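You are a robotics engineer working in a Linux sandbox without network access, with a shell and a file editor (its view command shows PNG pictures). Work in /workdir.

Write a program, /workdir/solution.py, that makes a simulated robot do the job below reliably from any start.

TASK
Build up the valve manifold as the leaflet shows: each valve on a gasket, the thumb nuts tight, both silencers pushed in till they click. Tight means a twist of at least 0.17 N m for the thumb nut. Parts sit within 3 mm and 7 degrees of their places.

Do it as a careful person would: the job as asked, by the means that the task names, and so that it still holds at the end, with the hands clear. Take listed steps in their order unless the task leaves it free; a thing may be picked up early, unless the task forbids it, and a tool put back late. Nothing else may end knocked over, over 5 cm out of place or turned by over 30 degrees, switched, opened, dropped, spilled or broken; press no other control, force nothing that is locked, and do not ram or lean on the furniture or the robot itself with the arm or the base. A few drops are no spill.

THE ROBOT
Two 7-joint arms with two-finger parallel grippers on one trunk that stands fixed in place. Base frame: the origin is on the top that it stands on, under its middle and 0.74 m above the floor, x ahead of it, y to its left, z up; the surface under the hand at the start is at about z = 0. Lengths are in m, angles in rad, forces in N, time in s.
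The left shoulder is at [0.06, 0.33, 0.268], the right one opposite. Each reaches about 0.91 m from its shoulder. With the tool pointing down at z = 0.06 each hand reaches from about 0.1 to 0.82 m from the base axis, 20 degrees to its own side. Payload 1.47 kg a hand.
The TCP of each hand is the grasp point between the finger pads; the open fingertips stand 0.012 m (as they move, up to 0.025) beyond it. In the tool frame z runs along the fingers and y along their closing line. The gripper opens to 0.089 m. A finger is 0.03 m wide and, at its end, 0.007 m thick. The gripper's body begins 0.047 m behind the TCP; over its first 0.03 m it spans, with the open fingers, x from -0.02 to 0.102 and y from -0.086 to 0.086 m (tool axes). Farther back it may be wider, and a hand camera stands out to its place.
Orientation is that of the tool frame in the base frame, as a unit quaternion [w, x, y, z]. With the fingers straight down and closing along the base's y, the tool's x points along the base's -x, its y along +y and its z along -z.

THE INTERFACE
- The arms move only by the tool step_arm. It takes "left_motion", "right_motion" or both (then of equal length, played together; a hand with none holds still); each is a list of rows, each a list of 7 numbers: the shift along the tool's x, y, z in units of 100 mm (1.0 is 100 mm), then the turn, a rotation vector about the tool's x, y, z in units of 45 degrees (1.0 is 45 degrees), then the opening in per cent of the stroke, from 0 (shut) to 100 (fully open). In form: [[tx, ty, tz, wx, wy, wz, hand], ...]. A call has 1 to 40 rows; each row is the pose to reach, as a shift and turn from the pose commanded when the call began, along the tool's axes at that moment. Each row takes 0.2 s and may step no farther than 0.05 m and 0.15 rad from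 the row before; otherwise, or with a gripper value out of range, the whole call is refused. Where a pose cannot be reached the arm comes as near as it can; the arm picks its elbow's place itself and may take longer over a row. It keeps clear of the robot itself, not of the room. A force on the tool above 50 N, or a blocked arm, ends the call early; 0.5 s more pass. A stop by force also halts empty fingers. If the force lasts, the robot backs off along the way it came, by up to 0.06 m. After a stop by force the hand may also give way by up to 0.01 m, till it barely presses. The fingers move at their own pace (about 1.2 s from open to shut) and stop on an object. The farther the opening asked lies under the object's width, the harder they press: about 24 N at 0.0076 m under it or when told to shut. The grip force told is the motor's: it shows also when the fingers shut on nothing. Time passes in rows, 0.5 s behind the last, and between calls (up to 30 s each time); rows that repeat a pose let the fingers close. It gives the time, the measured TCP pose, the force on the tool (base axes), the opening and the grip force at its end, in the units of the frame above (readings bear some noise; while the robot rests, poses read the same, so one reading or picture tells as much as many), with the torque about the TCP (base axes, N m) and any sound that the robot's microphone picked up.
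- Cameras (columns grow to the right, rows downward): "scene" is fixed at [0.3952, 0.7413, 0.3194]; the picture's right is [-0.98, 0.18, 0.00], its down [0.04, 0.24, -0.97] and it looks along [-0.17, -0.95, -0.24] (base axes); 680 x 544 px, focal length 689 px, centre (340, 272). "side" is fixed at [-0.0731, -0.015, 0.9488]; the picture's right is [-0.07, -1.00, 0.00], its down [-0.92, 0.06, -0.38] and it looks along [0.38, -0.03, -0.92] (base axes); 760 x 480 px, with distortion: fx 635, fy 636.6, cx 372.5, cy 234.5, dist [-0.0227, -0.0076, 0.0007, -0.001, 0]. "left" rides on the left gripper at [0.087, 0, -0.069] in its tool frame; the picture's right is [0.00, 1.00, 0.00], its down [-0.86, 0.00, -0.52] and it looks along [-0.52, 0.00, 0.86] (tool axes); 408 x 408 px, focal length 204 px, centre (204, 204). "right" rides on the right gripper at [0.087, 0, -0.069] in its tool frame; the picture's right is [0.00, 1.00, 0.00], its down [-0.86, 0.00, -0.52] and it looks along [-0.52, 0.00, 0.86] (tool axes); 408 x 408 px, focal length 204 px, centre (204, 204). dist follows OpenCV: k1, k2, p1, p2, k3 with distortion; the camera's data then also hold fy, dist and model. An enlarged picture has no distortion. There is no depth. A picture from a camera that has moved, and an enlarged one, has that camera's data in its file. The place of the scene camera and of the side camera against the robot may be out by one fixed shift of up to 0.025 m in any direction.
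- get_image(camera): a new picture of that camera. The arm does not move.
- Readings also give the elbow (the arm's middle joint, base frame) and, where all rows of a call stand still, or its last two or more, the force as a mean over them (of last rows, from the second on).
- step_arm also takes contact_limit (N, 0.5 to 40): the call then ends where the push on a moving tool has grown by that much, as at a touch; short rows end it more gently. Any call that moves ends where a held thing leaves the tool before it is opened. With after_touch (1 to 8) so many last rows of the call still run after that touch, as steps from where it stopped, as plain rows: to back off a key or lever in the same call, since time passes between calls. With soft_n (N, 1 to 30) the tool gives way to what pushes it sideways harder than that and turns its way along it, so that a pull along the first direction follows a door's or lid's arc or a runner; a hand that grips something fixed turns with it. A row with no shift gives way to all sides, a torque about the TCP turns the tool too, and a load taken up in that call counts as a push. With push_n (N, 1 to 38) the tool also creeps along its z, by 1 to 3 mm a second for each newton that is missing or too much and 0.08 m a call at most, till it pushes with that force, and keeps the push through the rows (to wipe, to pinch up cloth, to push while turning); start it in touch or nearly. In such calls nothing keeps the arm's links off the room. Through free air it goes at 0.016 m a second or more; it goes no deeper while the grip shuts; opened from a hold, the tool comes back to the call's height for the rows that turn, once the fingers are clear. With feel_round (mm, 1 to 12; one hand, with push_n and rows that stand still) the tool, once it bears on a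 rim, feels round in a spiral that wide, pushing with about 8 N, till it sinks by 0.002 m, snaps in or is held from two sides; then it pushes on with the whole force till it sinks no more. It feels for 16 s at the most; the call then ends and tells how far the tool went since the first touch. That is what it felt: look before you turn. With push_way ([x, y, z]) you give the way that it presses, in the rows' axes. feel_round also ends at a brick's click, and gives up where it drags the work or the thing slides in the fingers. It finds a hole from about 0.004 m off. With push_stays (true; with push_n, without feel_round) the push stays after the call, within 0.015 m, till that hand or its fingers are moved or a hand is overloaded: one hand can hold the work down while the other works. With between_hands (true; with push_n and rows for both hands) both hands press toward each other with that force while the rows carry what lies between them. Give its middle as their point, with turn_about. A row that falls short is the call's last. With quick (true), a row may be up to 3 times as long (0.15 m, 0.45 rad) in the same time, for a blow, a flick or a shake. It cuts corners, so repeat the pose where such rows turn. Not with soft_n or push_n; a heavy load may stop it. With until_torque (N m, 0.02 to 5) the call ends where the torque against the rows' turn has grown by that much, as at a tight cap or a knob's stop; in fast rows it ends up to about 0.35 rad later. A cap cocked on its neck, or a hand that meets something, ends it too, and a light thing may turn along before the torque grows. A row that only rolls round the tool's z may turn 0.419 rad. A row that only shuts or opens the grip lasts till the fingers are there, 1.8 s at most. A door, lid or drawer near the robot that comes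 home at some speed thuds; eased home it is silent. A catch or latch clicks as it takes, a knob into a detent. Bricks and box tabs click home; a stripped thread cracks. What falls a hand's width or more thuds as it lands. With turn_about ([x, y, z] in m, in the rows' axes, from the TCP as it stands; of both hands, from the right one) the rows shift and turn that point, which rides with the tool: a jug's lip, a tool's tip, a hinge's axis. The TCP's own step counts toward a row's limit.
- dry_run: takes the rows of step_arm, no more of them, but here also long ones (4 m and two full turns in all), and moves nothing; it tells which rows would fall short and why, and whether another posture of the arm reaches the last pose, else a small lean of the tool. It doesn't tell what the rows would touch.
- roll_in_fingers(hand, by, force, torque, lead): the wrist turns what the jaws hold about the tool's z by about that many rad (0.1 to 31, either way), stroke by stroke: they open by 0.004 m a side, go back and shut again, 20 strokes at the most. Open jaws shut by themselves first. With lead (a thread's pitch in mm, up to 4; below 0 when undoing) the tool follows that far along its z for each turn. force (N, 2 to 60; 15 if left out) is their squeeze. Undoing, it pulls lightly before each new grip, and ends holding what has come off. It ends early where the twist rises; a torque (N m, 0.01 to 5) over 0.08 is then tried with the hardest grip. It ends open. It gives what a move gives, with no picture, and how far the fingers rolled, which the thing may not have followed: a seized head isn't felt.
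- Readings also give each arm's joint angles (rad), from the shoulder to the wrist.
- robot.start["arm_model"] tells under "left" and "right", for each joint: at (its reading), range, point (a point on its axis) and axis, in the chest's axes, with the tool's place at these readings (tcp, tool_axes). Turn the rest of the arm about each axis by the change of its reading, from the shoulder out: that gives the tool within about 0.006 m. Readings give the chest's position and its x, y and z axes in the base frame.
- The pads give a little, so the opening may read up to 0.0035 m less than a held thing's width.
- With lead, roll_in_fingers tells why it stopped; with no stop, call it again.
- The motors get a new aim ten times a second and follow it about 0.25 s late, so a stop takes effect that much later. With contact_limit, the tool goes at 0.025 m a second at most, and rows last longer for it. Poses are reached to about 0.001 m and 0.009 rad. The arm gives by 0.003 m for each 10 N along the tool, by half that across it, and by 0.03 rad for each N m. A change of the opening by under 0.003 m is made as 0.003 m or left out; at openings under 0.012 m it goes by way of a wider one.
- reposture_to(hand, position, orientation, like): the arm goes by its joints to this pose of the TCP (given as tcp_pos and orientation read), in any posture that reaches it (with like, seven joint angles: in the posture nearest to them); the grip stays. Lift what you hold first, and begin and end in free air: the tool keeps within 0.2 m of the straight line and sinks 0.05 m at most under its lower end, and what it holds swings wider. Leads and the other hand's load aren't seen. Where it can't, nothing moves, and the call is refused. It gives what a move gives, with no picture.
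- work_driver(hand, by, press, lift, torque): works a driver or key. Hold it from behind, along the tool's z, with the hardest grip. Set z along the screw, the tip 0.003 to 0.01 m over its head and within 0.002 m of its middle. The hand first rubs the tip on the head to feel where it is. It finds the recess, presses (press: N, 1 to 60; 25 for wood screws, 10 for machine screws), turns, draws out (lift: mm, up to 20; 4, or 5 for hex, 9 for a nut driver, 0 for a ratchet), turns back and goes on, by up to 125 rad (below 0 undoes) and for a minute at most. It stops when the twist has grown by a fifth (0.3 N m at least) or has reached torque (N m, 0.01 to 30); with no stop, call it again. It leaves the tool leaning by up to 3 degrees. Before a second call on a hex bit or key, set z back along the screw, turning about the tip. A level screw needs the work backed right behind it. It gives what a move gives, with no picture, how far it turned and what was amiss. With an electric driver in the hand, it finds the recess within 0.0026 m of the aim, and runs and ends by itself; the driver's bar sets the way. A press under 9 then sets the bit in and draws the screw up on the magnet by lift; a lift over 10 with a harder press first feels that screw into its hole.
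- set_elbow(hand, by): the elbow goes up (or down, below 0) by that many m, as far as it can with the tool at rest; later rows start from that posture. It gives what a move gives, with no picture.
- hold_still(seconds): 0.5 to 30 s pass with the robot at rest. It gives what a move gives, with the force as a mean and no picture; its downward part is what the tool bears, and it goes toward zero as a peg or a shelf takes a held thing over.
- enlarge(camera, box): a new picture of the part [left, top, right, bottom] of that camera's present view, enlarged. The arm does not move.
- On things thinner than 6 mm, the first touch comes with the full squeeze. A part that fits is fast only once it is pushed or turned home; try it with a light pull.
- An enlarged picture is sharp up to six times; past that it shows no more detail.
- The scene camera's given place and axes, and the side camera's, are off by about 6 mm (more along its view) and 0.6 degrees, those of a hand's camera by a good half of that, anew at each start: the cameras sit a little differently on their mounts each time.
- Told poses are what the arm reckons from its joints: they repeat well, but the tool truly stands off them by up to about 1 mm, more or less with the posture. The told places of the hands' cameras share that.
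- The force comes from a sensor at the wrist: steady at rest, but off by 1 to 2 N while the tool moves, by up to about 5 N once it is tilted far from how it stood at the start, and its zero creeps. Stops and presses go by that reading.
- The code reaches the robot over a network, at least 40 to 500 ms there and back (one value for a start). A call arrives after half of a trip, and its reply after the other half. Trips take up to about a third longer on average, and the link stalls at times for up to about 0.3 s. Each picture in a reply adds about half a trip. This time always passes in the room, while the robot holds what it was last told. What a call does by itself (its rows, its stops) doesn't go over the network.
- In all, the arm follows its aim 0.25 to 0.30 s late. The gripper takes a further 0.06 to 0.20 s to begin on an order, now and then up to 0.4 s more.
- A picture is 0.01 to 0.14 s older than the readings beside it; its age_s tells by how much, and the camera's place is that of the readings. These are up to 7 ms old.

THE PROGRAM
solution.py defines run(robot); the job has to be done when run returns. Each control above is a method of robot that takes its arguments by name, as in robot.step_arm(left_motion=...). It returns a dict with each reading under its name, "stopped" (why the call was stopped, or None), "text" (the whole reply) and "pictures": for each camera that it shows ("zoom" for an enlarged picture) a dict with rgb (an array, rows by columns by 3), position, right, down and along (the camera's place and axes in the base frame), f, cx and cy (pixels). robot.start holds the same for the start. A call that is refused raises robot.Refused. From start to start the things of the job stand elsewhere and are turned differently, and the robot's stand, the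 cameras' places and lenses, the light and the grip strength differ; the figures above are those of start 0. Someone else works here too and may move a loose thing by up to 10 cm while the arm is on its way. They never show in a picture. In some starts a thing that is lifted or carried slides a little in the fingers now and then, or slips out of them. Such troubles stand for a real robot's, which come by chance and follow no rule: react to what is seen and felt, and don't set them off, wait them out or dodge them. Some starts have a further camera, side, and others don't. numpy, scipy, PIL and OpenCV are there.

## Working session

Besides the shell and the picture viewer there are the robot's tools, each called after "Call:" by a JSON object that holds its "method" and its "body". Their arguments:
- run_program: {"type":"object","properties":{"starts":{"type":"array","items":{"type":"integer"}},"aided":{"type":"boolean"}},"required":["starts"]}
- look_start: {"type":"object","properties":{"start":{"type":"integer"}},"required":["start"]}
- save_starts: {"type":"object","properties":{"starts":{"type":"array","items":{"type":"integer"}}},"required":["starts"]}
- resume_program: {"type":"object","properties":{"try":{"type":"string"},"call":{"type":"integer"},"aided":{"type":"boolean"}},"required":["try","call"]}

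Start 0 reads:
time_s: 0.0
left_tcp_pos: [0.3794, 0.0968, 0.3047]
left_orientation: [0.0, 0.0, 1.0, 0.001]
left_wrist_force: [0.0, 0.0, 0.0]
left_ft_torque: [0.0, 0.0, 0.0]
left_grip_width: 0.0889
left_grasp_force: 0.0
left_joint angles: [0.855, -0.288, -0.195, 2.11, -0.058, 1.314, -2.459]
left_elbow: [0.0451, 0.3618, 0.5639]
right_tcp_pos: [0.3774, -0.2686, 0.3664]
right_orientation: [0.001, 0.001, 1.0, 0.0]
right_wrist_force: [0.0, 0.0, 0.0]
right_ft_torque: [0.0, 0.0, 0.0]
right_grip_width: 0.0889
right_grasp_force: 0.1
right_joint angles: [1.288, -0.771, -0.684, 2.094, -0.461, 1.679, -2.435]
right_elbow: [0.0428, -0.507, 0.506]
chest position: [-0.0, -0.0001, 0.2681]
chest axes: [[1.0, 0.0004, 0.0], [-0.0004, 1.0, 0.0], [0.0, 0.0, 1.0]]
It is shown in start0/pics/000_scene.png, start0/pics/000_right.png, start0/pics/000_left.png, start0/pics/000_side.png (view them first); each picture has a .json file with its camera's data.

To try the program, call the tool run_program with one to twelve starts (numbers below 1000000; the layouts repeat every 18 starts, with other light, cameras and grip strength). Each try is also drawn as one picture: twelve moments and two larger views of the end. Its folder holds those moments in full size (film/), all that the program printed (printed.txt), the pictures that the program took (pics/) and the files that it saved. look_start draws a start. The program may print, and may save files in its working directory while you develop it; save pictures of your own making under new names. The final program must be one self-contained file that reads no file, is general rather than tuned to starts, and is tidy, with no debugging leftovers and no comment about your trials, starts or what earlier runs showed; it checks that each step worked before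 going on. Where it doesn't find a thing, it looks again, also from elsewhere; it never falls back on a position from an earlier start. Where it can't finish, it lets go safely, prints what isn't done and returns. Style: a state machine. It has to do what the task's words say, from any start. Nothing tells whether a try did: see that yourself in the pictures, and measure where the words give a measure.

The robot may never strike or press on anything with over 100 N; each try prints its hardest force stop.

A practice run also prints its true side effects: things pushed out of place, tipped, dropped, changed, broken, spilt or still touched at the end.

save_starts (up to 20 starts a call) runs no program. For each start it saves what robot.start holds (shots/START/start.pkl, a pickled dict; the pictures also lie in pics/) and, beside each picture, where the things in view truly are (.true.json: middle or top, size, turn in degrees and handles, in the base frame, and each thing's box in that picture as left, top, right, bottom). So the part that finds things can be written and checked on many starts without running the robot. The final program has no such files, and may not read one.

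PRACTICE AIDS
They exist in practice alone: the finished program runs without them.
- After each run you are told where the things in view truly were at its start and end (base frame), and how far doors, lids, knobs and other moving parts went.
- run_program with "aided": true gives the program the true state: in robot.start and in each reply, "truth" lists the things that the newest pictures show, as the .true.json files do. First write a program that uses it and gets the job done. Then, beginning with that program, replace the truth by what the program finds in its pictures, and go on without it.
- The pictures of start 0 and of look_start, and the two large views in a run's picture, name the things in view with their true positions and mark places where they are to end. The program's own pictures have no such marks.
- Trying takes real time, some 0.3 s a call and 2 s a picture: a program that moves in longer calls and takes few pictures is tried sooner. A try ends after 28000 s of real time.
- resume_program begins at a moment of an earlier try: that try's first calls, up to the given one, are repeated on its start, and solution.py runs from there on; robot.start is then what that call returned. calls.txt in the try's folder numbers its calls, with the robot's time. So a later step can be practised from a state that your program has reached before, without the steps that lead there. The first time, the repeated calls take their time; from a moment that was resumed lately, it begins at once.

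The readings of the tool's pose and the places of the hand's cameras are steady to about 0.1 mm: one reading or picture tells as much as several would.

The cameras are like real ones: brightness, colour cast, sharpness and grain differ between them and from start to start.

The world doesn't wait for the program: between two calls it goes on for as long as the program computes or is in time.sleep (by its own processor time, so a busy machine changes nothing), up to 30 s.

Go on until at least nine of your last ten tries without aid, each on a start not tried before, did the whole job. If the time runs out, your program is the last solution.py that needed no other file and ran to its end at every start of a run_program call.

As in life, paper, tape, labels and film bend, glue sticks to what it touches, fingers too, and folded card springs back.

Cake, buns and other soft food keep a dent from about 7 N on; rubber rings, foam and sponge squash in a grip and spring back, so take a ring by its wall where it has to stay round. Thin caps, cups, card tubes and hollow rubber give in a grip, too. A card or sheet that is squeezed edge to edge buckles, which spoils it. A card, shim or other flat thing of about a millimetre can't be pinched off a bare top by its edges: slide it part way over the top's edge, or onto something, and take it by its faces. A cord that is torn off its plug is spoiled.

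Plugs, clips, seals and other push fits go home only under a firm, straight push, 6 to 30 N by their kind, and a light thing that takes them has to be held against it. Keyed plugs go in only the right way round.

```bash
cd /workdir; ls -laR . | head -50; cat start0/pics/*.json; nproc; python3 -V; free -g
```

```text
.:
total 16
drwxr-xr-x  4 agent agent 4096 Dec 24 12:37 .
drwxr-xr-x 22 root  root  4096 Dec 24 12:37 ..
drwxr-xr-x  2 agent agent 4096 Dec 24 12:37 pics
drwxr-xr-x  3 agent agent 4096 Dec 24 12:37 start0

./pics:
total 8
drwxr-xr-x 2 agent agent 4096 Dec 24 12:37 .
drwxr-xr-x 4 agent agent 4096 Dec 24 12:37 ..

./start0:
total 12
drwxr-xr-x 3 agent agent 4096 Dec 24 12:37 .
drwxr-xr-x 4 agent agent 4096 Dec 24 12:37 ..
drwxr-xr-x 2 agent agent 4096 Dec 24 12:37 pics

./start0/pics:
total 1468
drwxr-xr-x 2 agent agent   4096 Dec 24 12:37 .
drwxr-xr-x 3 agent agent   4096 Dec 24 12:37 ..
-rw-r--r-- 1 agent agent    195 Jan  1  1970 000_left.json
-rw-r--r-- 1 agent agent 217946 Jan  1  1970 000_left.png
-rw-r--r-- 1 agent agent    196 Jan  1  1970 000_right.json
-rw-r--r-- 1 agent agent 268156 Jan  1  1970 000_right.png
-rw-r--r-- 1 agent agent    197 Jan  1  1970 000_scene.json
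-rw-r--r-- 1 agent agent 504368 Jan  1  1970 000_scene.png
-rw-r--r-- 1 agent agent    279 Jan  1  1970 000_side.json
-rw-r--r-- 1 agent agent 476268 Jan  1  1970 000_side.png
{"position": [0.2931, 0.0968, 0.3747], "right": [0.0007, 1.0, 0.0021], "down": [0.8557, -0.0017, 0.5175], "along": [0.5175, 0.0015, -0.8557], "f": 204.3, "cx": 204.0, "cy": 204.0, "age_s": 0.117}{"position": [0.2907, -0.2687, 0.4364], "right": [0.0014, 1.0, 0.0012], "down": [0.8549, -0.0017, 0.5188], "along": [0.5188, 0.0003, -0.8549], "f": 204.3, "cx": 204.0, "cy": 204.0, "age_s": 0.129}{"position": [0.3952, 0.7413, 0.3194], "right": [-0.984, 0.1782, 0.0], "down": [0.0433, 0.2389, -0.9701], "along": [-0.1728, -0.9546, -0.2428], "f": 689.4, "cx": 340.0, "cy": 272.0, "age_s": 0.128}{"position": [-0.0731, -0.015, 0.9488], "right": [-0.0697, -0.9976, 0.0], "down": [-0.9222, 0.0645, -0.3812], "along": [0.3803, -0.0266, -0.9245], "f": 635.0, "cx": 372.5, "cy": 234.5, "fy": 636.6, "dist": [-0.0227, -0.0076, 0.0007, -0.001, 0], "model": "radial", "age_s": 0.111}2
Python 3.13.15
               total        used        free      shared  buff/cache   available
Mem:               3           0           3           0           0           3
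Swap:              0           0           0
```

View /workdir/start0/pics/000_scene.png

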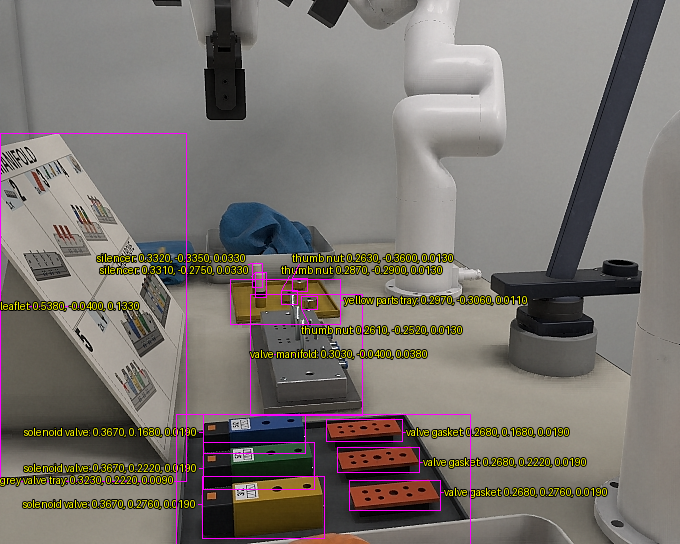

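View /workdir/start0/pics/000_side.png

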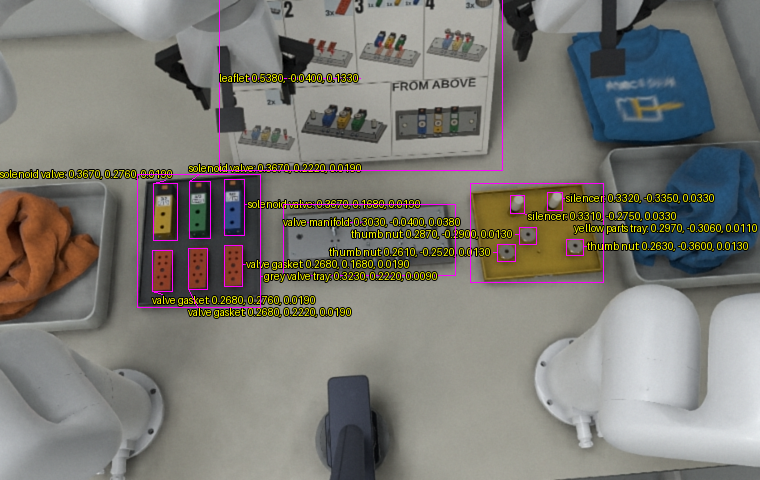

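View /workdir/start0/pics/000_left.png

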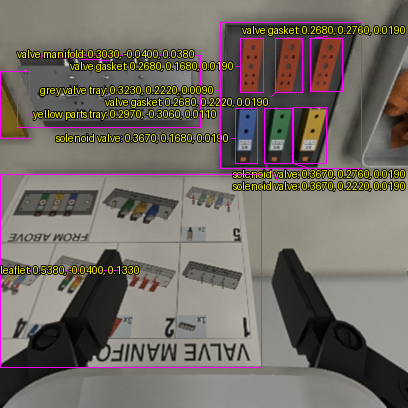

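View /workdir/start0/pics/000_right.png

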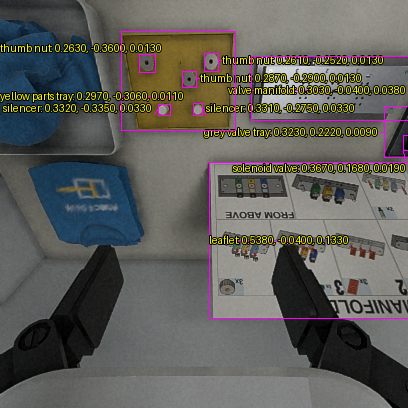

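Call:
{"method": "save_starts", "body": {"starts": [0,1,2,3,4,5,6,7,8,9,10,11,12,13,14,15,16,17]}}

```text
shots/0: start.pkl, pics/000_scene.true.json, pics/000_right.true.json, pics/000_left.true.json, pics/000_side.true.json
shots/1: start.pkl, pics/000_scene.true.json, pics/000_right.true.json, pics/000_left.true.json, pics/000_side.true.json
shots/2: start.pkl, pics/000_scene.true.json, pics/000_right.true.json, pics/000_left.true.json, pics/000_side.true.json
shots/3: start.pkl, pics/000_scene.true.json, pics/000_right.true.json, pics/000_left.true.json, pics/000_side.true.json
shots/4: start.pkl, pics/000_scene.true.json, pics/000_right.true.json, pics/000_left.true.json, pics/000_side.true.json
shots/5: start.pkl, pics/000_scene.true.json, pics/000_right.true.json, pics/000_left.true.json, pics/000_side.true.json
shots/6: start.pkl, pics/000_scene.true.json, pics/000_right.true.json, pics/000_left.true.json, pics/000_side.true.json
shots/7: start.pkl, pics/000_scene.true.json, pics/000_right.true.json, pics/000_left.true.json, pics/000_side.true.json
shots/8: start.pkl, pics/000_scene.true.json, pics/000_right.true.json, pics/000_left.true.json, pics/000_side.true.json
shots/9: start.pkl, pics/000_scene.true.json, pics/000_right.true.json, pics/000_left.true.json, pics/000_side.true.json
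shots/10: start.pkl, pics/000_scene.true.json, pics/000_right.true.json, pics/000_left.true.json, pics/000_side.true.json
shots/11: start.pkl, pics/000_scene.true.json, pics/000_right.true.json, pics/000_left.true.json, pics/000_side.true.json
shots/12: start.pkl, pics/000_scene.true.json, pics/000_right.true.json, pics/000_left.true.json, pics/000_side.true.json
shots/13: start.pkl, pics/000_scene.true.json, pics/000_right.true.json, pics/000_left.true.json, pics/000_side.true.json
shots/14: start.pkl, pics/000_scene.true.json, pics/000_right.true.json, pics/000_left.true.json, pics/000_side.true.json
shots/15: start.pkl, pics/000_scene.true.json, pics/000_right.true.json, pics/000_left.true.json, pics/000_side.true.json
shots/16: start.pkl, pics/000_scene.true.json, pics/000_right.true.json, pics/000_left.true.json, pics/000_side.true.json
shots/17: start.pkl, pics/000_scene.true.json, pics/000_right.true.json, pics/000_left.true.json, pics/000_side.true.json
```

```bash
cd /workdir; ls shots/0 shots/0/pics; cat shots/0/pics/000_side.true.json; python3 -c "
import pickle
d=pickle.load(open('shots/0/start.pkl','rb'))
for k,v in d.items():
    if k=='pictures':
        for c,p in v.items(): print(c,{a:(b.shape if hasattr(b,'shape') else b) for a,b in p.items()})
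    else: print(k,':',v)
"; pip list 2>/dev/null
```

```text
shots/0:
pics
start.pkl

shots/0/pics:
000_left.json
000_left.png
000_left.true.json
000_right.json
000_right.png
000_right.true.json
000_scene.json
000_scene.png
000_scene.true.json
000_side.json
000_side.png
000_side.true.json
{"time_s": 0.0, "things": [{"name": "valve gasket", "centre": [0.268, 0.276, 0.019], "size": [0.026, 0.064, 0.003], "yaw": -90.0, "tilt": 0, "foot_top_z": [0.017, 0.02], "box": [152, 250, 172, 291]}, {"name": "solenoid valve", "centre": [0.367, 0.168, 0.019], "size": [0.026, 0.086, 0.028], "yaw": -90.0, "tilt": 0, "foot_top_z": [0.005, 0.033], "box": [224, 179, 244, 235]}, {"name": "valve gasket", "centre": [0.268, 0.222, 0.019], "size": [0.026, 0.064, 0.003], "yaw": -90.0, "tilt": 0, "foot_top_z": [0.017, 0.02], "box": [188, 248, 207, 289]}, {"name": "solenoid valve", "centre": [0.367, 0.276, 0.019], "size": [0.026, 0.086, 0.028], "yaw": -90.0, "tilt": 0, "foot_top_z": [0.005, 0.033], "box": [153, 183, 177, 240]}, {"name": "valve gasket", "centre": [0.268, 0.168, 0.019], "size": [0.026, 0.064, 0.003], "yaw": -90.0, "tilt": 0, "foot_top_z": [0.017, 0.02], "box": [224, 245, 242, 286]}, {"name": "solenoid valve", "centre": [0.367, 0.222, 0.019], "size": [0.026, 0.086, 0.028], "yaw": -90.0, "tilt": 0, "foot_top_z": [0.005, 0.033], "box": [189, 181, 210, 238]}, {"name": "thumb nut", "centre": [0.261, -0.252, 0.013], "size": [0.024, 0.024, 0.016], "yaw": 91.0, "tilt": 0, "foot_top_z": [0.005, 0.021], "box": [497, 244, 515, 261]}, {"name": "thumb nut", "centre": [0.287, -0.29, 0.013], "size": [0.024, 0.024, 0.016], "yaw": -3.0, "tilt": 0, "foot_top_z": [0.005, 0.021], "box": [519, 227, 536, 244]}, {"name": "thumb nut", "centre": [0.263, -0.36, 0.013], "size": [0.024, 0.024, 0.016], "yaw": 91.0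, "tilt": 0, "foot_top_z": [0.005, 0.021], "box": [566, 239, 583, 255]}, {"name": "silencer", "centre": [0.331, -0.275, 0.033], "size": [0.016, 0.016, 0.051], "yaw": 91.0, "tilt": 0, "foot_top_z": [0.007, 0.058], "box": [510, 195, 524, 213]}, {"name": "silencer", "centre": [0.332, -0.335, 0.033], "size": [0.016, 0.016, 0.051], "yaw": 91.0, "tilt": 0, "foot_top_z": [0.007, 0.058], "box": [547, 192, 562, 210]}, {"name": "leaflet", "centre": [0.538, -0.04, 0.133], "size": [0.42, 0.193, 0.265], "yaw": -90.0, "tilt": 0, "foot_top_z": [0.0, 0.265], "box": [219, -14, 502, 170]}, {"name": "valve manifold", "centre": [0.303, -0.04, 0.038], "size": [0.264, 0.1, 0.075], "yaw": -90.0, "tilt": 0, "foot_top_z": [0.0, 0.075], "box": [283, 204, 455, 275]}, {"name": "grey valve tray", "centre": [0.323, 0.222, 0.009], "size": [0.185, 0.21, 0.017], "yaw": -90.0, "tilt": 0, "foot_top_z": [0.0, 0.017], "box": [137, 174, 260, 307]}, {"name": "yellow parts tray", "centre": [0.297, -0.306, 0.011], "size": [0.185, 0.15, 0.022], "yaw": -89.0, "tilt": 0, "foot_top_z": [0.0, 0.022], "box": [470, 183, 603, 282]}]}stopped : None
text : time_s: 0.0
left_tcp_pos: [0.3794, 0.0968, 0.3047]
left_orientation: [0.0, 0.0, 1.0, 0.001]
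left_wrist_force: [0.0, 0.0, 0.0]
left_ft_torque: [0.0, 0.0, 0.0]
left_grip_width: 0.0889
left_grasp_force: 0.0
left_joint angles: [0.855, -0.288, -0.195, 2.11, -0.058, 1.314, -2.459]
left_elbow: [0.0451, 0.3618, 0.5639]
right_tcp_pos: [0.3774, -0.2686, 0.3664]
right_orientation: [0.001, 0.001, 1.0, 0.0]
right_wrist_force: [0.0, 0.0, 0.0]
right_ft_torque: [0.0, 0.0, 0.0]
right_grip_width: 0.0889
right_grasp_force: 0.1
right_joint angles: [1.288, -0.771, -0.684, 2.094, -0.461, 1.679, -2.435]
right_elbow: [0.0428, -0.507, 0.506]
chest position: [-0.0, -0.0001, 0.2681]
chest axes: [[1.0, 0.0004, 0.0], [-0.0004, 1.0, 0.0], [0.0, 0.0, 1.0]]
time_s : 0.0
left_tcp_pos : [0.3794, 0.0968, 0.3047]
left_orientation : [0.0, 0.0, 1.0, 0.001]
left_wrist_force : [0.0, 0.0, 0.0]
left_ft_torque : [0.0, 0.0, 0.0]
left_grip_width : 0.0889
left_grasp_force : 0.0
left_joint angles : [0.855, -0.288, -0.195, 2.11, -0.058, 1.314, -2.459]
left_elbow : [0.0451, 0.3618, 0.5639]
right_tcp_pos : [0.3774, -0.2686, 0.3664]
right_orientation : [0.001, 0.001, 1.0, 0.0]
right_wrist_force : [0.0, 0.0, 0.0]
right_ft_torque : [0.0, 0.0, 0.0]
right_grip_width : 0.0889
right_grasp_force : 0.1
right_joint angles : [1.288, -0.771, -0.684, 2.094, -0.461, 1.679, -2.435]
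right_elbow : [0.0428, -0.507, 0.506]
chest position : [-0.0, -0.0001, 0.2681]
chest axes : [[1.0, 0.0004, 0.0], [-0.0004, 1.0, 0.0], [0.0, 0.0, 1.0]]
scene {'position': (3,), 'right': (3,), 'down': (3,), 'along': (3,), 'f': 689.4, 'cx': 340.0, 'cy': 272.0, 'age_s': 0.128, 'rgb': (544, 680, 3)}
right {'position': (3,), 'right': (3,), 'down': (3,), 'along': (3,), 'f': 204.3, 'cx': 204.0, 'cy': 204.0, 'age_s': 0.129, 'rgb': (408, 408, 3)}
left {'position': (3,), 'right': (3,), 'down': (3,), 'along': (3,), 'f': 204.3, 'cx': 204.0, 'cy': 204.0, 'age_s': 0.117, 'rgb': (408, 408, 3)}
side {'position': (3,), 'right': (3,), 'down': (3,), 'along': (3,), 'f': 635.0, 'cx': 372.5, 'cy': 234.5, 'fy': 636.6, 'dist': (5,), 'model': 'radial', 'age_s': 0.111, 'rgb': (480, 760, 3)}
arm_model : {'left': {'at': [0.85504, -0.2885, -0.19495, 2.1108, -0.05777, 1.31493, -2.45934], 'range': [[-3.05433, 3.05433], [-2.02458, 2.05949], [-3.05433, 3.05433], [-0.05236, 3.15905], [-3.05433, 3.05433], [-1.65806, 3.10669], [-3.05433, 3.05433]], 'point': [[0.06, 0.33, 0.0], [0.06, 0.33, 0.0], [0.0053, 0.3929, 0.2809], [0.0454, 0.3623, 0.2956], [0.3205, 0.1444, 0.2836], [0.3205, 0.1444, 0.2836], [0.3795, 0.0966, 0.1865]], 'axis': [[0.0, 0.0, -1.0], [0.7545, 0.6563, 0.0], [0.1867, -0.2146, -0.9587], [0.6184, 0.7839, -0.0551], [-0.7507, 0.61, 0.2536], [0.6308, 0.776, 0.0007], [0.0, -0.0009, 1.0]], 'slides': [False, False, False, False, False, False, False], 'tcp': [0.3795, 0.0967, 0.0367], 'tool_axes': [[-1.0, 0.0002, 0.0], [0.0002, 1.0, 0.0009], [0.0, 0.0009, -1.0]]}, 'right': {'at': [1.2877, -0.77144, -0.68382, 2.09422, -0.46059, 1.67953, -2.43561], 'range': [[-3.05433, 3.05433], [-2.02458, 2.05949], [-3.05433, 3.05433], [-0.05236, 3.15905], [-3.05433, 3.05433], [-1.65806, 3.10669], [-3.05433, 3.05433]],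 'point': [[0.06, -0.33, 0.0], [0.06, -0.33, 0.0], [0.003, -0.5261, 0.2101], [0.043, -0.5074, 0.2385], [0.3187, -0.3179, 0.3451], [0.3187, -0.3179, 0.3451], [0.3768, -0.2687, 0.2482]], 'axis': [[0.0, 0.0, 1.0], [-0.9602, 0.2793, 0.0], [-0.1947, -0.6694, 0.7169], [-0.6178, 0.6514, 0.4404], [0.7571, 0.644, 0.1097], [-0.6477, 0.7619, -0.0016], [0.002, -0.0004, -1.0]], 'slides': [False, False, False, False, False, False, False], 'tcp': [0.3771, -0.2688, 0.0984], 'tool_axes': [[-1.0, 0.0014, -0.002], [0.0014, 1.0, -0.0004], [0.002, -0.0004, -1.0]]}}
```

```bash
cd /workdir; python3 -c "
import json,glob
for s in range(18):
    th={}
    for f in glob.glob(f'shots/{s}/pics/*.true.json'):
        for t in json.load(open(f))['things']:
            th[(t['name'],tuple(t['centre']))]=t
    print('---',s)
    for k in sorted(th): 
        t=th[k]; print('  ',t['name'],t['centre'],t['size'],t['yaw'],t['foot_top_z'], {a:b for a,b in t.items() if a not in('name','centre','size','yaw','foot_top_z','box','tilt')} or '')
" > layouts.txt; head -120 layouts.txt; grep -E 'manifold|leaflet|tray' layouts.txt | awk '{print}' | tail -48; python3 -m pip list 2>/dev/null; python3 -c "import cv2,scipy,numpy;print(cv2.__version__,scipy.__version__,numpy.__version__)"
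```

```text
--- 0
   grey valve tray [0.323, 0.222, 0.009] [0.185, 0.21, 0.017] -90.0 [0.0, 0.017] 
   leaflet [0.538, -0.04, 0.133] [0.42, 0.193, 0.265] -90.0 [0.0, 0.265] 
   silencer [0.331, -0.275, 0.033] [0.016, 0.016, 0.051] 91.0 [0.007, 0.058] 
   silencer [0.332, -0.335, 0.033] [0.016, 0.016, 0.051] 91.0 [0.007, 0.058] 
   solenoid valve [0.367, 0.168, 0.019] [0.026, 0.086, 0.028] -90.0 [0.005, 0.033] 
   solenoid valve [0.367, 0.222, 0.019] [0.026, 0.086, 0.028] -90.0 [0.005, 0.033] 
   solenoid valve [0.367, 0.276, 0.019] [0.026, 0.086, 0.028] -90.0 [0.005, 0.033] 
   thumb nut [0.261, -0.252, 0.013] [0.024, 0.024, 0.016] 91.0 [0.005, 0.021] 
   thumb nut [0.263, -0.36, 0.013] [0.024, 0.024, 0.016] 91.0 [0.005, 0.021] 
   thumb nut [0.287, -0.29, 0.013] [0.024, 0.024, 0.016] -3.0 [0.005, 0.021] 
   valve gasket [0.268, 0.168, 0.019] [0.026, 0.064, 0.003] -90.0 [0.017, 0.02] 
   valve gasket [0.268, 0.222, 0.019] [0.026, 0.064, 0.003] -90.0 [0.017, 0.02] 
   valve gasket [0.268, 0.276, 0.019] [0.026, 0.064, 0.003] -90.0 [0.017, 0.02] 
   valve manifold [0.303, -0.04, 0.038] [0.264, 0.1, 0.075] -90.0 [0.0, 0.075] 
   yellow parts tray [0.297, -0.306, 0.011] [0.185, 0.15, 0.022] -89.0 [0.0, 0.022] 
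--- 1
   grey valve tray [0.323, 0.222, 0.009] [0.185, 0.21, 0.017] -90.0 [0.0, 0.017] 
   leaflet [0.538, -0.04, 0.133] [0.42, 0.193, 0.265] -90.0 [0.0, 0.265] 
   valve manifold [0.303, -0.04, 0.038] [0.264, 0.1, 0.075] -90.0 [0.0, 0.075] 
   yellow parts tray [0.297, -0.306, 0.011] [0.185, 0.15, 0.022] -89.0 [0.0, 0.022] 
4.12.0 1.16.1 2.3.5Traceback (most recent call last):
  File "<string>", line 10, in <module>
    t=th[k]; print('  ',t['name'],t['centre'],t['size'],t['yaw'],t['foot_top_z'], {a:b for a,b in t.items() if a not in('name','centre','size','yaw','foot_top_z','box','tilt')} or '')
                                              ~^^^^^^^^
KeyError: 'size'
```

```bash
cd /workdir; mkdir -p v; python3 -c "
from PIL import Image
for k in range(2):
    W=Image.new('RGB',(760*3,480*3))
    for i in range(9):
        W.paste(Image.open(f'shots/{k*9+i}/pics/000_side.png'),((i%3)*760,(i//3)*480))
    W.save(f'v/side{k}.png')
    W=Image.new('RGB',(680*3,544*3))
    for i in range(9):
        W.paste(Image.open(f'shots/{k*9+i}/pics/000_scene.png'),((i%3)*680,(i//3)*544))
    W.save(f'v/scene{k}.png')
"
```

```text
(no output)
```

```bash
cd /workdir; python3 -c "
import json,glob
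for s in range(18):
    th={}
    for f in glob.glob(f'shots/{s}/pics/*.true.json'):
        for t in json.load(open(f))['things']:
            th[(t['name'],tuple(t.get('centre',[])))]=t
    print('---',s)
    for k in sorted(th): 
        t=th[k]; print('  ',t['name'],t.get('centre'),t.get('size'),t.get('yaw'), {a:b for a,b in t.items() if a not in('name','centre','size','yaw','foot_top_z','box','tilt')} or '')
" > layouts.txt; sed -n 17,90p layouts.txt; grep -E 'manifold' layouts.txt;  grep -E 'leaflet' layouts.txt; grep -E 'grey' layouts.txt; grep yellow layouts.txt
```

```text
--- 1
   blue t-shirt [0.302, -0.669, 0.04] None None {'corners': [[0.226, -0.573, 0.006], [0.305, -0.783, 0.012], [0.391, -0.722, 0.009], [0.313, -0.55, 0.012]], 'top_z': 0.118, 'own_corners': [[0.346, -0.728, 0.006], [0.298, -0.692, 0.005], [0.309, -0.57, 0.005], [0.385, -0.708, 0.005]], 'lies_open': 0.17, 'neck': [0.295, -0.644, 0.061]}
   grey valve tray [0.322, 0.124, 0.009] [0.185, 0.21, 0.017] -90.0 
   leaflet [0.538, -0.14, 0.133] [0.42, 0.193, 0.265] -90.0 
   shirt basket [0.3, -0.665, 0.025] [0.27, 0.225, 0.05] -90.0 
   silencer [0.319, -0.351, 0.013] [0.016, 0.016, 0.051] -148.0 
   silencer [0.338, -0.428, 0.033] [0.016, 0.016, 0.051] 93.0 
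   solenoid valve [0.365, 0.178, 0.019] [0.026, 0.086, 0.028] -90.0 
   solenoid valve [0.366, 0.07, 0.019] [0.026, 0.086, 0.028] -90.0 
   solenoid valve [0.366, 0.124, 0.019] [0.026, 0.086, 0.028] -90.0 
   thumb nut [0.264, -0.347, 0.013] [0.024, 0.024, 0.016] 93.0 
   thumb nut [0.269, -0.455, 0.013] [0.024, 0.024, 0.016] 93.0 
   thumb nut [0.276, -0.392, 0.013] [0.024, 0.024, 0.016] 51.0 
   valve gasket [0.266, 0.177, 0.019] [0.026, 0.064, 0.003] -90.0 
   valve gasket [0.267, 0.069, 0.019] [0.026, 0.064, 0.003] -90.0 
   valve gasket [0.267, 0.123, 0.019] [0.026, 0.064, 0.003] -90.0 
   valve manifold [0.303, -0.14, 0.038] [0.264, 0.1, 0.075] -90.0 
--- 2
   grey valve tray [0.323, 0.322, 0.009] [0.185, 0.21, 0.017] -90.0 
   leaflet [0.538, 0.06, 0.133] [0.42, 0.193, 0.265] -90.0 
   orange t-shirt [0.301, 0.591, 0.04] None None {'corners': [[0.226, 0.687, 0.007], [0.305, 0.477, 0.012], [0.391, 0.538, 0.009], [0.313, 0.711, 0.012]], 'top_z': 0.118, 'own_corners': [[0.346, 0.532, 0.006], [0.298, 0.568, 0.005], [0.308, 0.69, 0.005], [0.385, 0.552, 0.005]], 'lies_open': 0.17, 'neck': [0.295, 0.616, 0.061]}
   silencer [0.327, -0.208, 0.013] [0.016, 0.016, 0.051] 15.0 
   silencer [0.354, -0.158, 0.013] [0.016, 0.016, 0.051] -96.0 
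   solenoid valve [0.367, 0.268, 0.019] [0.026, 0.086, 0.028] -90.0 
   solenoid valve [0.367, 0.322, 0.019] [0.026, 0.086, 0.028] -90.0 
   solenoid valve [0.367, 0.376, 0.019] [0.026, 0.086, 0.028] -90.0 
   thumb nut [0.254, -0.195, 0.013] [0.024, 0.024, 0.016] 162.0 
   thumb nut [0.278, -0.146, 0.013] [0.024, 0.024, 0.016] 162.0 
   thumb nut [0.33, -0.257, 0.013] [0.024, 0.024, 0.016] -64.0 
   valve gasket [0.268, 0.268, 0.019] [0.026, 0.064, 0.003] -90.0 
   valve gasket [0.268, 0.322, 0.019] [0.026, 0.064, 0.003] -90.0 
   valve gasket [0.268, 0.376, 0.019] [0.026, 0.064, 0.003] -90.0 
   valve manifold [0.303, 0.06, 0.038] [0.264, 0.1, 0.075] -90.0 
   yellow parts tray [0.303, -0.202, 0.011] [0.185, 0.15, 0.022] -90.0 
--- 3
   folded blue t-shirt [0.503, -0.483, 0.031] [0.215, 0.244, 0.021] -89.0 
   grey valve tray [0.26, 0.263, 0.009] [0.185, 0.21, 0.017] -85.0 
   leaflet [0.488, 0.01, 0.133] [0.42, 0.193, 0.265] -90.0 
   silencer [0.263, -0.242, 0.013] [0.016, 0.016, 0.051] 105.0 
   silencer [0.3, -0.262, 0.013] [0.016, 0.016, 0.051] 116.0 
   solenoid valve [0.3, 0.321, 0.019] [0.026, 0.086, 0.028] -85.0 
   solenoid valve [0.304, 0.267, 0.019] [0.026, 0.086, 0.028] -85.0 
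   solenoid valve [0.309, 0.213, 0.019] [0.026, 0.086, 0.028] -85.0 
   thumb nut [0.219, -0.247, 0.013] [0.024, 0.024, 0.016] 89.0 
   thumb nut [0.231, -0.294, 0.013] [0.024, 0.024, 0.016] 116.0 
   thumb nut [0.247, -0.201, 0.013] [0.024, 0.024, 0.016] -31.0 
   valve gasket [0.201, 0.313, 0.019] [0.026, 0.064, 0.003] -85.0 
   valve gasket [0.206, 0.259, 0.019] [0.026, 0.064, 0.003] -85.0 
   valve gasket [0.21, 0.205, 0.019] [0.026, 0.064, 0.003] -85.0 
   valve manifold [0.253, 0.01, 0.038] [0.264, 0.1, 0.075] -90.0 
   yellow parts tray [0.254, -0.248, 0.011] [0.185, 0.15, 0.022] -91.0 
--- 4
   blue t-shirt [0.302, -0.569, 0.04] None None {'corners': [[0.226, -0.473, 0.006], [0.306, -0.683, 0.012], [0.392, -0.622, 0.009], [0.313, -0.449, 0.012]], 'top_z': 0.118, 'own_corners': [[0.347, -0.628, 0.006], [0.298, -0.592, 0.005], [0.309, -0.47, 0.005], [0.385, -0.608, 0.005]], 'lies_open': 0.17, 'neck': [0.295, -0.544, 0.061]}
   grey valve tray [0.323, 0.222, 0.009] [0.185, 0.21, 0.017] -90.0 
   leaflet [0.543, -0.042, 0.133] [0.42, 0.193, 0.265] -91.0 
   silencer [0.338, -0.332, 0.033] [0.016, 0.016, 0.051] 90.0 
   silencer [0.338, -0.272, 0.033] [0.016, 0.016, 0.051] 90.0 
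   solenoid valve [0.367, 0.168, 0.019] [0.026, 0.086, 0.028] -90.0 
   solenoid valve [0.367, 0.222, 0.019] [0.026, 0.086, 0.028] -90.0 
   solenoid valve [0.367, 0.276, 0.019] [0.026, 0.086, 0.028] -90.0 
   thumb nut [0.268, -0.356, 0.013] [0.024, 0.024, 0.016] 90.0 
   thumb nut [0.268, -0.302, 0.013] [0.024, 0.024, 0.016] 90.0 
   thumb nut [0.286, -0.248, 0.013] [0.024, 0.024, 0.016] -142.0 
   valve gasket [0.268, 0.168, 0.019] [0.026, 0.064, 0.003] -90.0 
   valve gasket [0.268, 0.222, 0.019] [0.026, 0.064, 0.003] -90.0 
   valve gasket [0.268, 0.276, 0.019] [0.026, 0.064, 0.003] -90.0 
   valve manifold [0.303, -0.04, 0.038] [0.264, 0.1, 0.075] -90.0 
   yellow parts tray [0.303, -0.302, 0.011] [0.185, 0.15, 0.022] -90.0 
--- 5
   grey valve tray [0.312, 0.267, 0.009] [0.185, 0.21, 0.017] -91.0 
   leaflet [0.545, 0.027, 0.133] [0.42, 0.193, 0.265] -92.0 
   orange t-shirt [0.301, 0.541, 0.04] None None {'corners': [[0.226, 0.637, 0.007], [0.305, 0.427, 0.012], [0.391, 0.488, 0.009], [0.313, 0.661, 0.012]], 'top_z': 0.118, 'own_corners': [[0.346, 0.482, 0.006], [0.298, 0.518, 0.005], [0.308, 0.64, 0.005], [0.385, 0.502, 0.005]], 'lies_open': 0.17, 'neck': [0.295, 0.566, 0.061]}
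   silencer [0.294, -0.284, 0.013] [0.016, 0.016, 0.051] 120.0 
   silencer [0.316, -0.195, 0.013] [0.016, 0.016, 0.051] 51.0 
   valve manifold [0.303, -0.04, 0.038] [0.264, 0.1, 0.075] -90.0 
   valve manifold [0.303, -0.14, 0.038] [0.264, 0.1, 0.075] -90.0 
   valve manifold [0.303, 0.06, 0.038] [0.264, 0.1, 0.075] -90.0 
   valve manifold [0.253, 0.01, 0.038] [0.264, 0.1, 0.075] -90.0 
   valve manifold [0.303, -0.04, 0.038] [0.264, 0.1, 0.075] -90.0 
   valve manifold [0.303, 0.01, 0.038] [0.264, 0.1, 0.075] -90.0 
   valve manifold [0.303, 0.01, 0.038] [0.264, 0.1, 0.075] -90.0 
   valve manifold [0.303, -0.04, 0.038] [0.264, 0.1, 0.075] -90.0 
   valve manifold [0.253, -0.04, 0.038] [0.264, 0.1, 0.075] -90.0 
   valve manifold [0.303, -0.04, 0.038] [0.264, 0.1, 0.075] -90.0 
   valve manifold [0.303, 0.06, 0.038] [0.264, 0.1, 0.075] -90.0 
   valve manifold [0.303, -0.14, 0.038] [0.264, 0.1, 0.075] -90.0 
   valve manifold [0.303, -0.14, 0.038] [0.264, 0.1, 0.075] -90.0 
   valve manifold [0.303, 0.01, 0.038] [0.264, 0.1, 0.075] -90.0 
   valve manifold [0.303, -0.09, 0.038] [0.264, 0.1, 0.075] -90.0 
   valve manifold [0.303, -0.04, 0.038] [0.264, 0.1, 0.075] -90.0 
   valve manifold [0.303, 0.01, 0.038] [0.264, 0.1, 0.075] -90.0 
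   valve manifold [0.303, -0.14, 0.038] [0.264, 0.1, 0.075] -90.0 
   leaflet [0.538, -0.04, 0.133] [0.42, 0.193, 0.265] -90.0 
   leaflet [0.538, -0.14, 0.133] [0.42, 0.193, 0.265] -90.0 
   leaflet [0.538, 0.06, 0.133] [0.42, 0.193, 0.265] -90.0 
   leaflet [0.488, 0.01, 0.133] [0.42, 0.193, 0.265] -90.0 
   leaflet [0.543, -0.042, 0.133] [0.42, 0.193, 0.265] -91.0 
   leaflet [0.545, 0.027, 0.133] [0.42, 0.193, 0.265] -92.0 
   leaflet [0.538, 0.01, 0.133] [0.42, 0.193, 0.265] -90.0 
   leaflet [0.538, -0.04, 0.133] [0.42, 0.193, 0.265] -90.0 
   leaflet [0.489, -0.059, 0.133] [0.42, 0.193, 0.265] -90.0 
   leaflet [0.544, -0.083, 0.133] [0.42, 0.193, 0.265] -89.0 
   leaflet [0.538, 0.06, 0.133] [0.42, 0.193, 0.265] -90.0 
   leaflet [0.538, -0.14, 0.133] [0.42, 0.193, 0.265] -90.0 
   leaflet [0.54, -0.116, 0.133] [0.42, 0.193, 0.265] -90.0 
   leaflet [0.547, 0.037, 0.133] [0.42, 0.193, 0.265] -87.0 
   leaflet [0.545, -0.088, 0.133] [0.42, 0.193, 0.265] -93.0 
   leaflet [0.537, -0.034, 0.133] [0.42, 0.193, 0.265] -89.0 
   leaflet [0.538, 0.01, 0.133] [0.42, 0.193, 0.265] -90.0 
   leaflet [0.538, -0.14, 0.133] [0.42, 0.193, 0.265] -90.0 
   grey valve tray [0.323, 0.222, 0.009] [0.185, 0.21, 0.017] -90.0 
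   grey valve tray [0.322, 0.124, 0.009] [0.185, 0.21, 0.017] -90.0 
   grey valve tray [0.323, 0.322, 0.009] [0.185, 0.21, 0.017] -90.0 
   grey valve tray [0.26, 0.263, 0.009] [0.185, 0.21, 0.017] -85.0 
   grey valve tray [0.323, 0.222, 0.009] [0.185, 0.21, 0.017] -90.0 
   grey valve tray [0.312, 0.267, 0.009] [0.185, 0.21, 0.017] -91.0 
   grey valve tray [0.314, 0.281, 0.009] [0.185, 0.21, 0.017] -94.0 
   grey valve tray [0.323, 0.222, 0.009] [0.185, 0.21, 0.017] -90.0 
   grey valve tray [0.261, 0.219, 0.009] [0.185, 0.21, 0.017] -88.0 
   grey valve tray [0.323, 0.222, 0.009] [0.185, 0.21, 0.017] -90.0 
   grey valve tray [0.323, 0.322, 0.009] [0.185, 0.21, 0.017] -90.0 
   grey valve tray [0.323, 0.122, 0.009] [0.185, 0.21, 0.017] -90.0 
   grey valve tray [0.323, 0.122, 0.009] [0.185, 0.21, 0.017] -90.0 
   grey valve tray [0.313, 0.273, 0.009] [0.185, 0.21, 0.017] -87.0 
   grey valve tray [0.311, 0.17, 0.009] [0.185, 0.21, 0.017] -90.0 
   grey valve tray [0.323, 0.272, 0.009] [0.185, 0.21, 0.017] -90.0 
   grey valve tray [0.317, 0.121, 0.009] [0.185, 0.21, 0.017] -92.0 
   yellow parts tray [0.297, -0.306, 0.011] [0.185, 0.15, 0.022] -89.0 
   yellow parts tray [0.303, -0.202, 0.011] [0.185, 0.15, 0.022] -90.0 
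   yellow parts tray [0.254, -0.248, 0.011] [0.185, 0.15, 0.022] -91.0 
   yellow parts tray [0.303, -0.302, 0.011] [0.185, 0.15, 0.022] -90.0 
   yellow parts tray [0.293, -0.252, 0.011] [0.185, 0.15, 0.022] -87.0 
   yellow parts tray [0.303, -0.252, 0.011] [0.185, 0.15, 0.022] -90.0 
   yellow parts tray [0.303, -0.302, 0.011] [0.185, 0.15, 0.022] -90.0 
   yellow parts tray [0.303, -0.302, 0.011] [0.185, 0.15, 0.022] -90.0 
   yellow parts tray [0.303, -0.202, 0.011] [0.185, 0.15, 0.022] -90.0 
   yellow parts tray [0.303, -0.252, 0.011] [0.185, 0.15, 0.022] -90.0 
   yellow parts tray [0.303, -0.302, 0.011] [0.185, 0.15, 0.022] -90.0 
   yellow parts tray [0.29, -0.267, 0.011] [0.185, 0.15, 0.022] -92.0 
```

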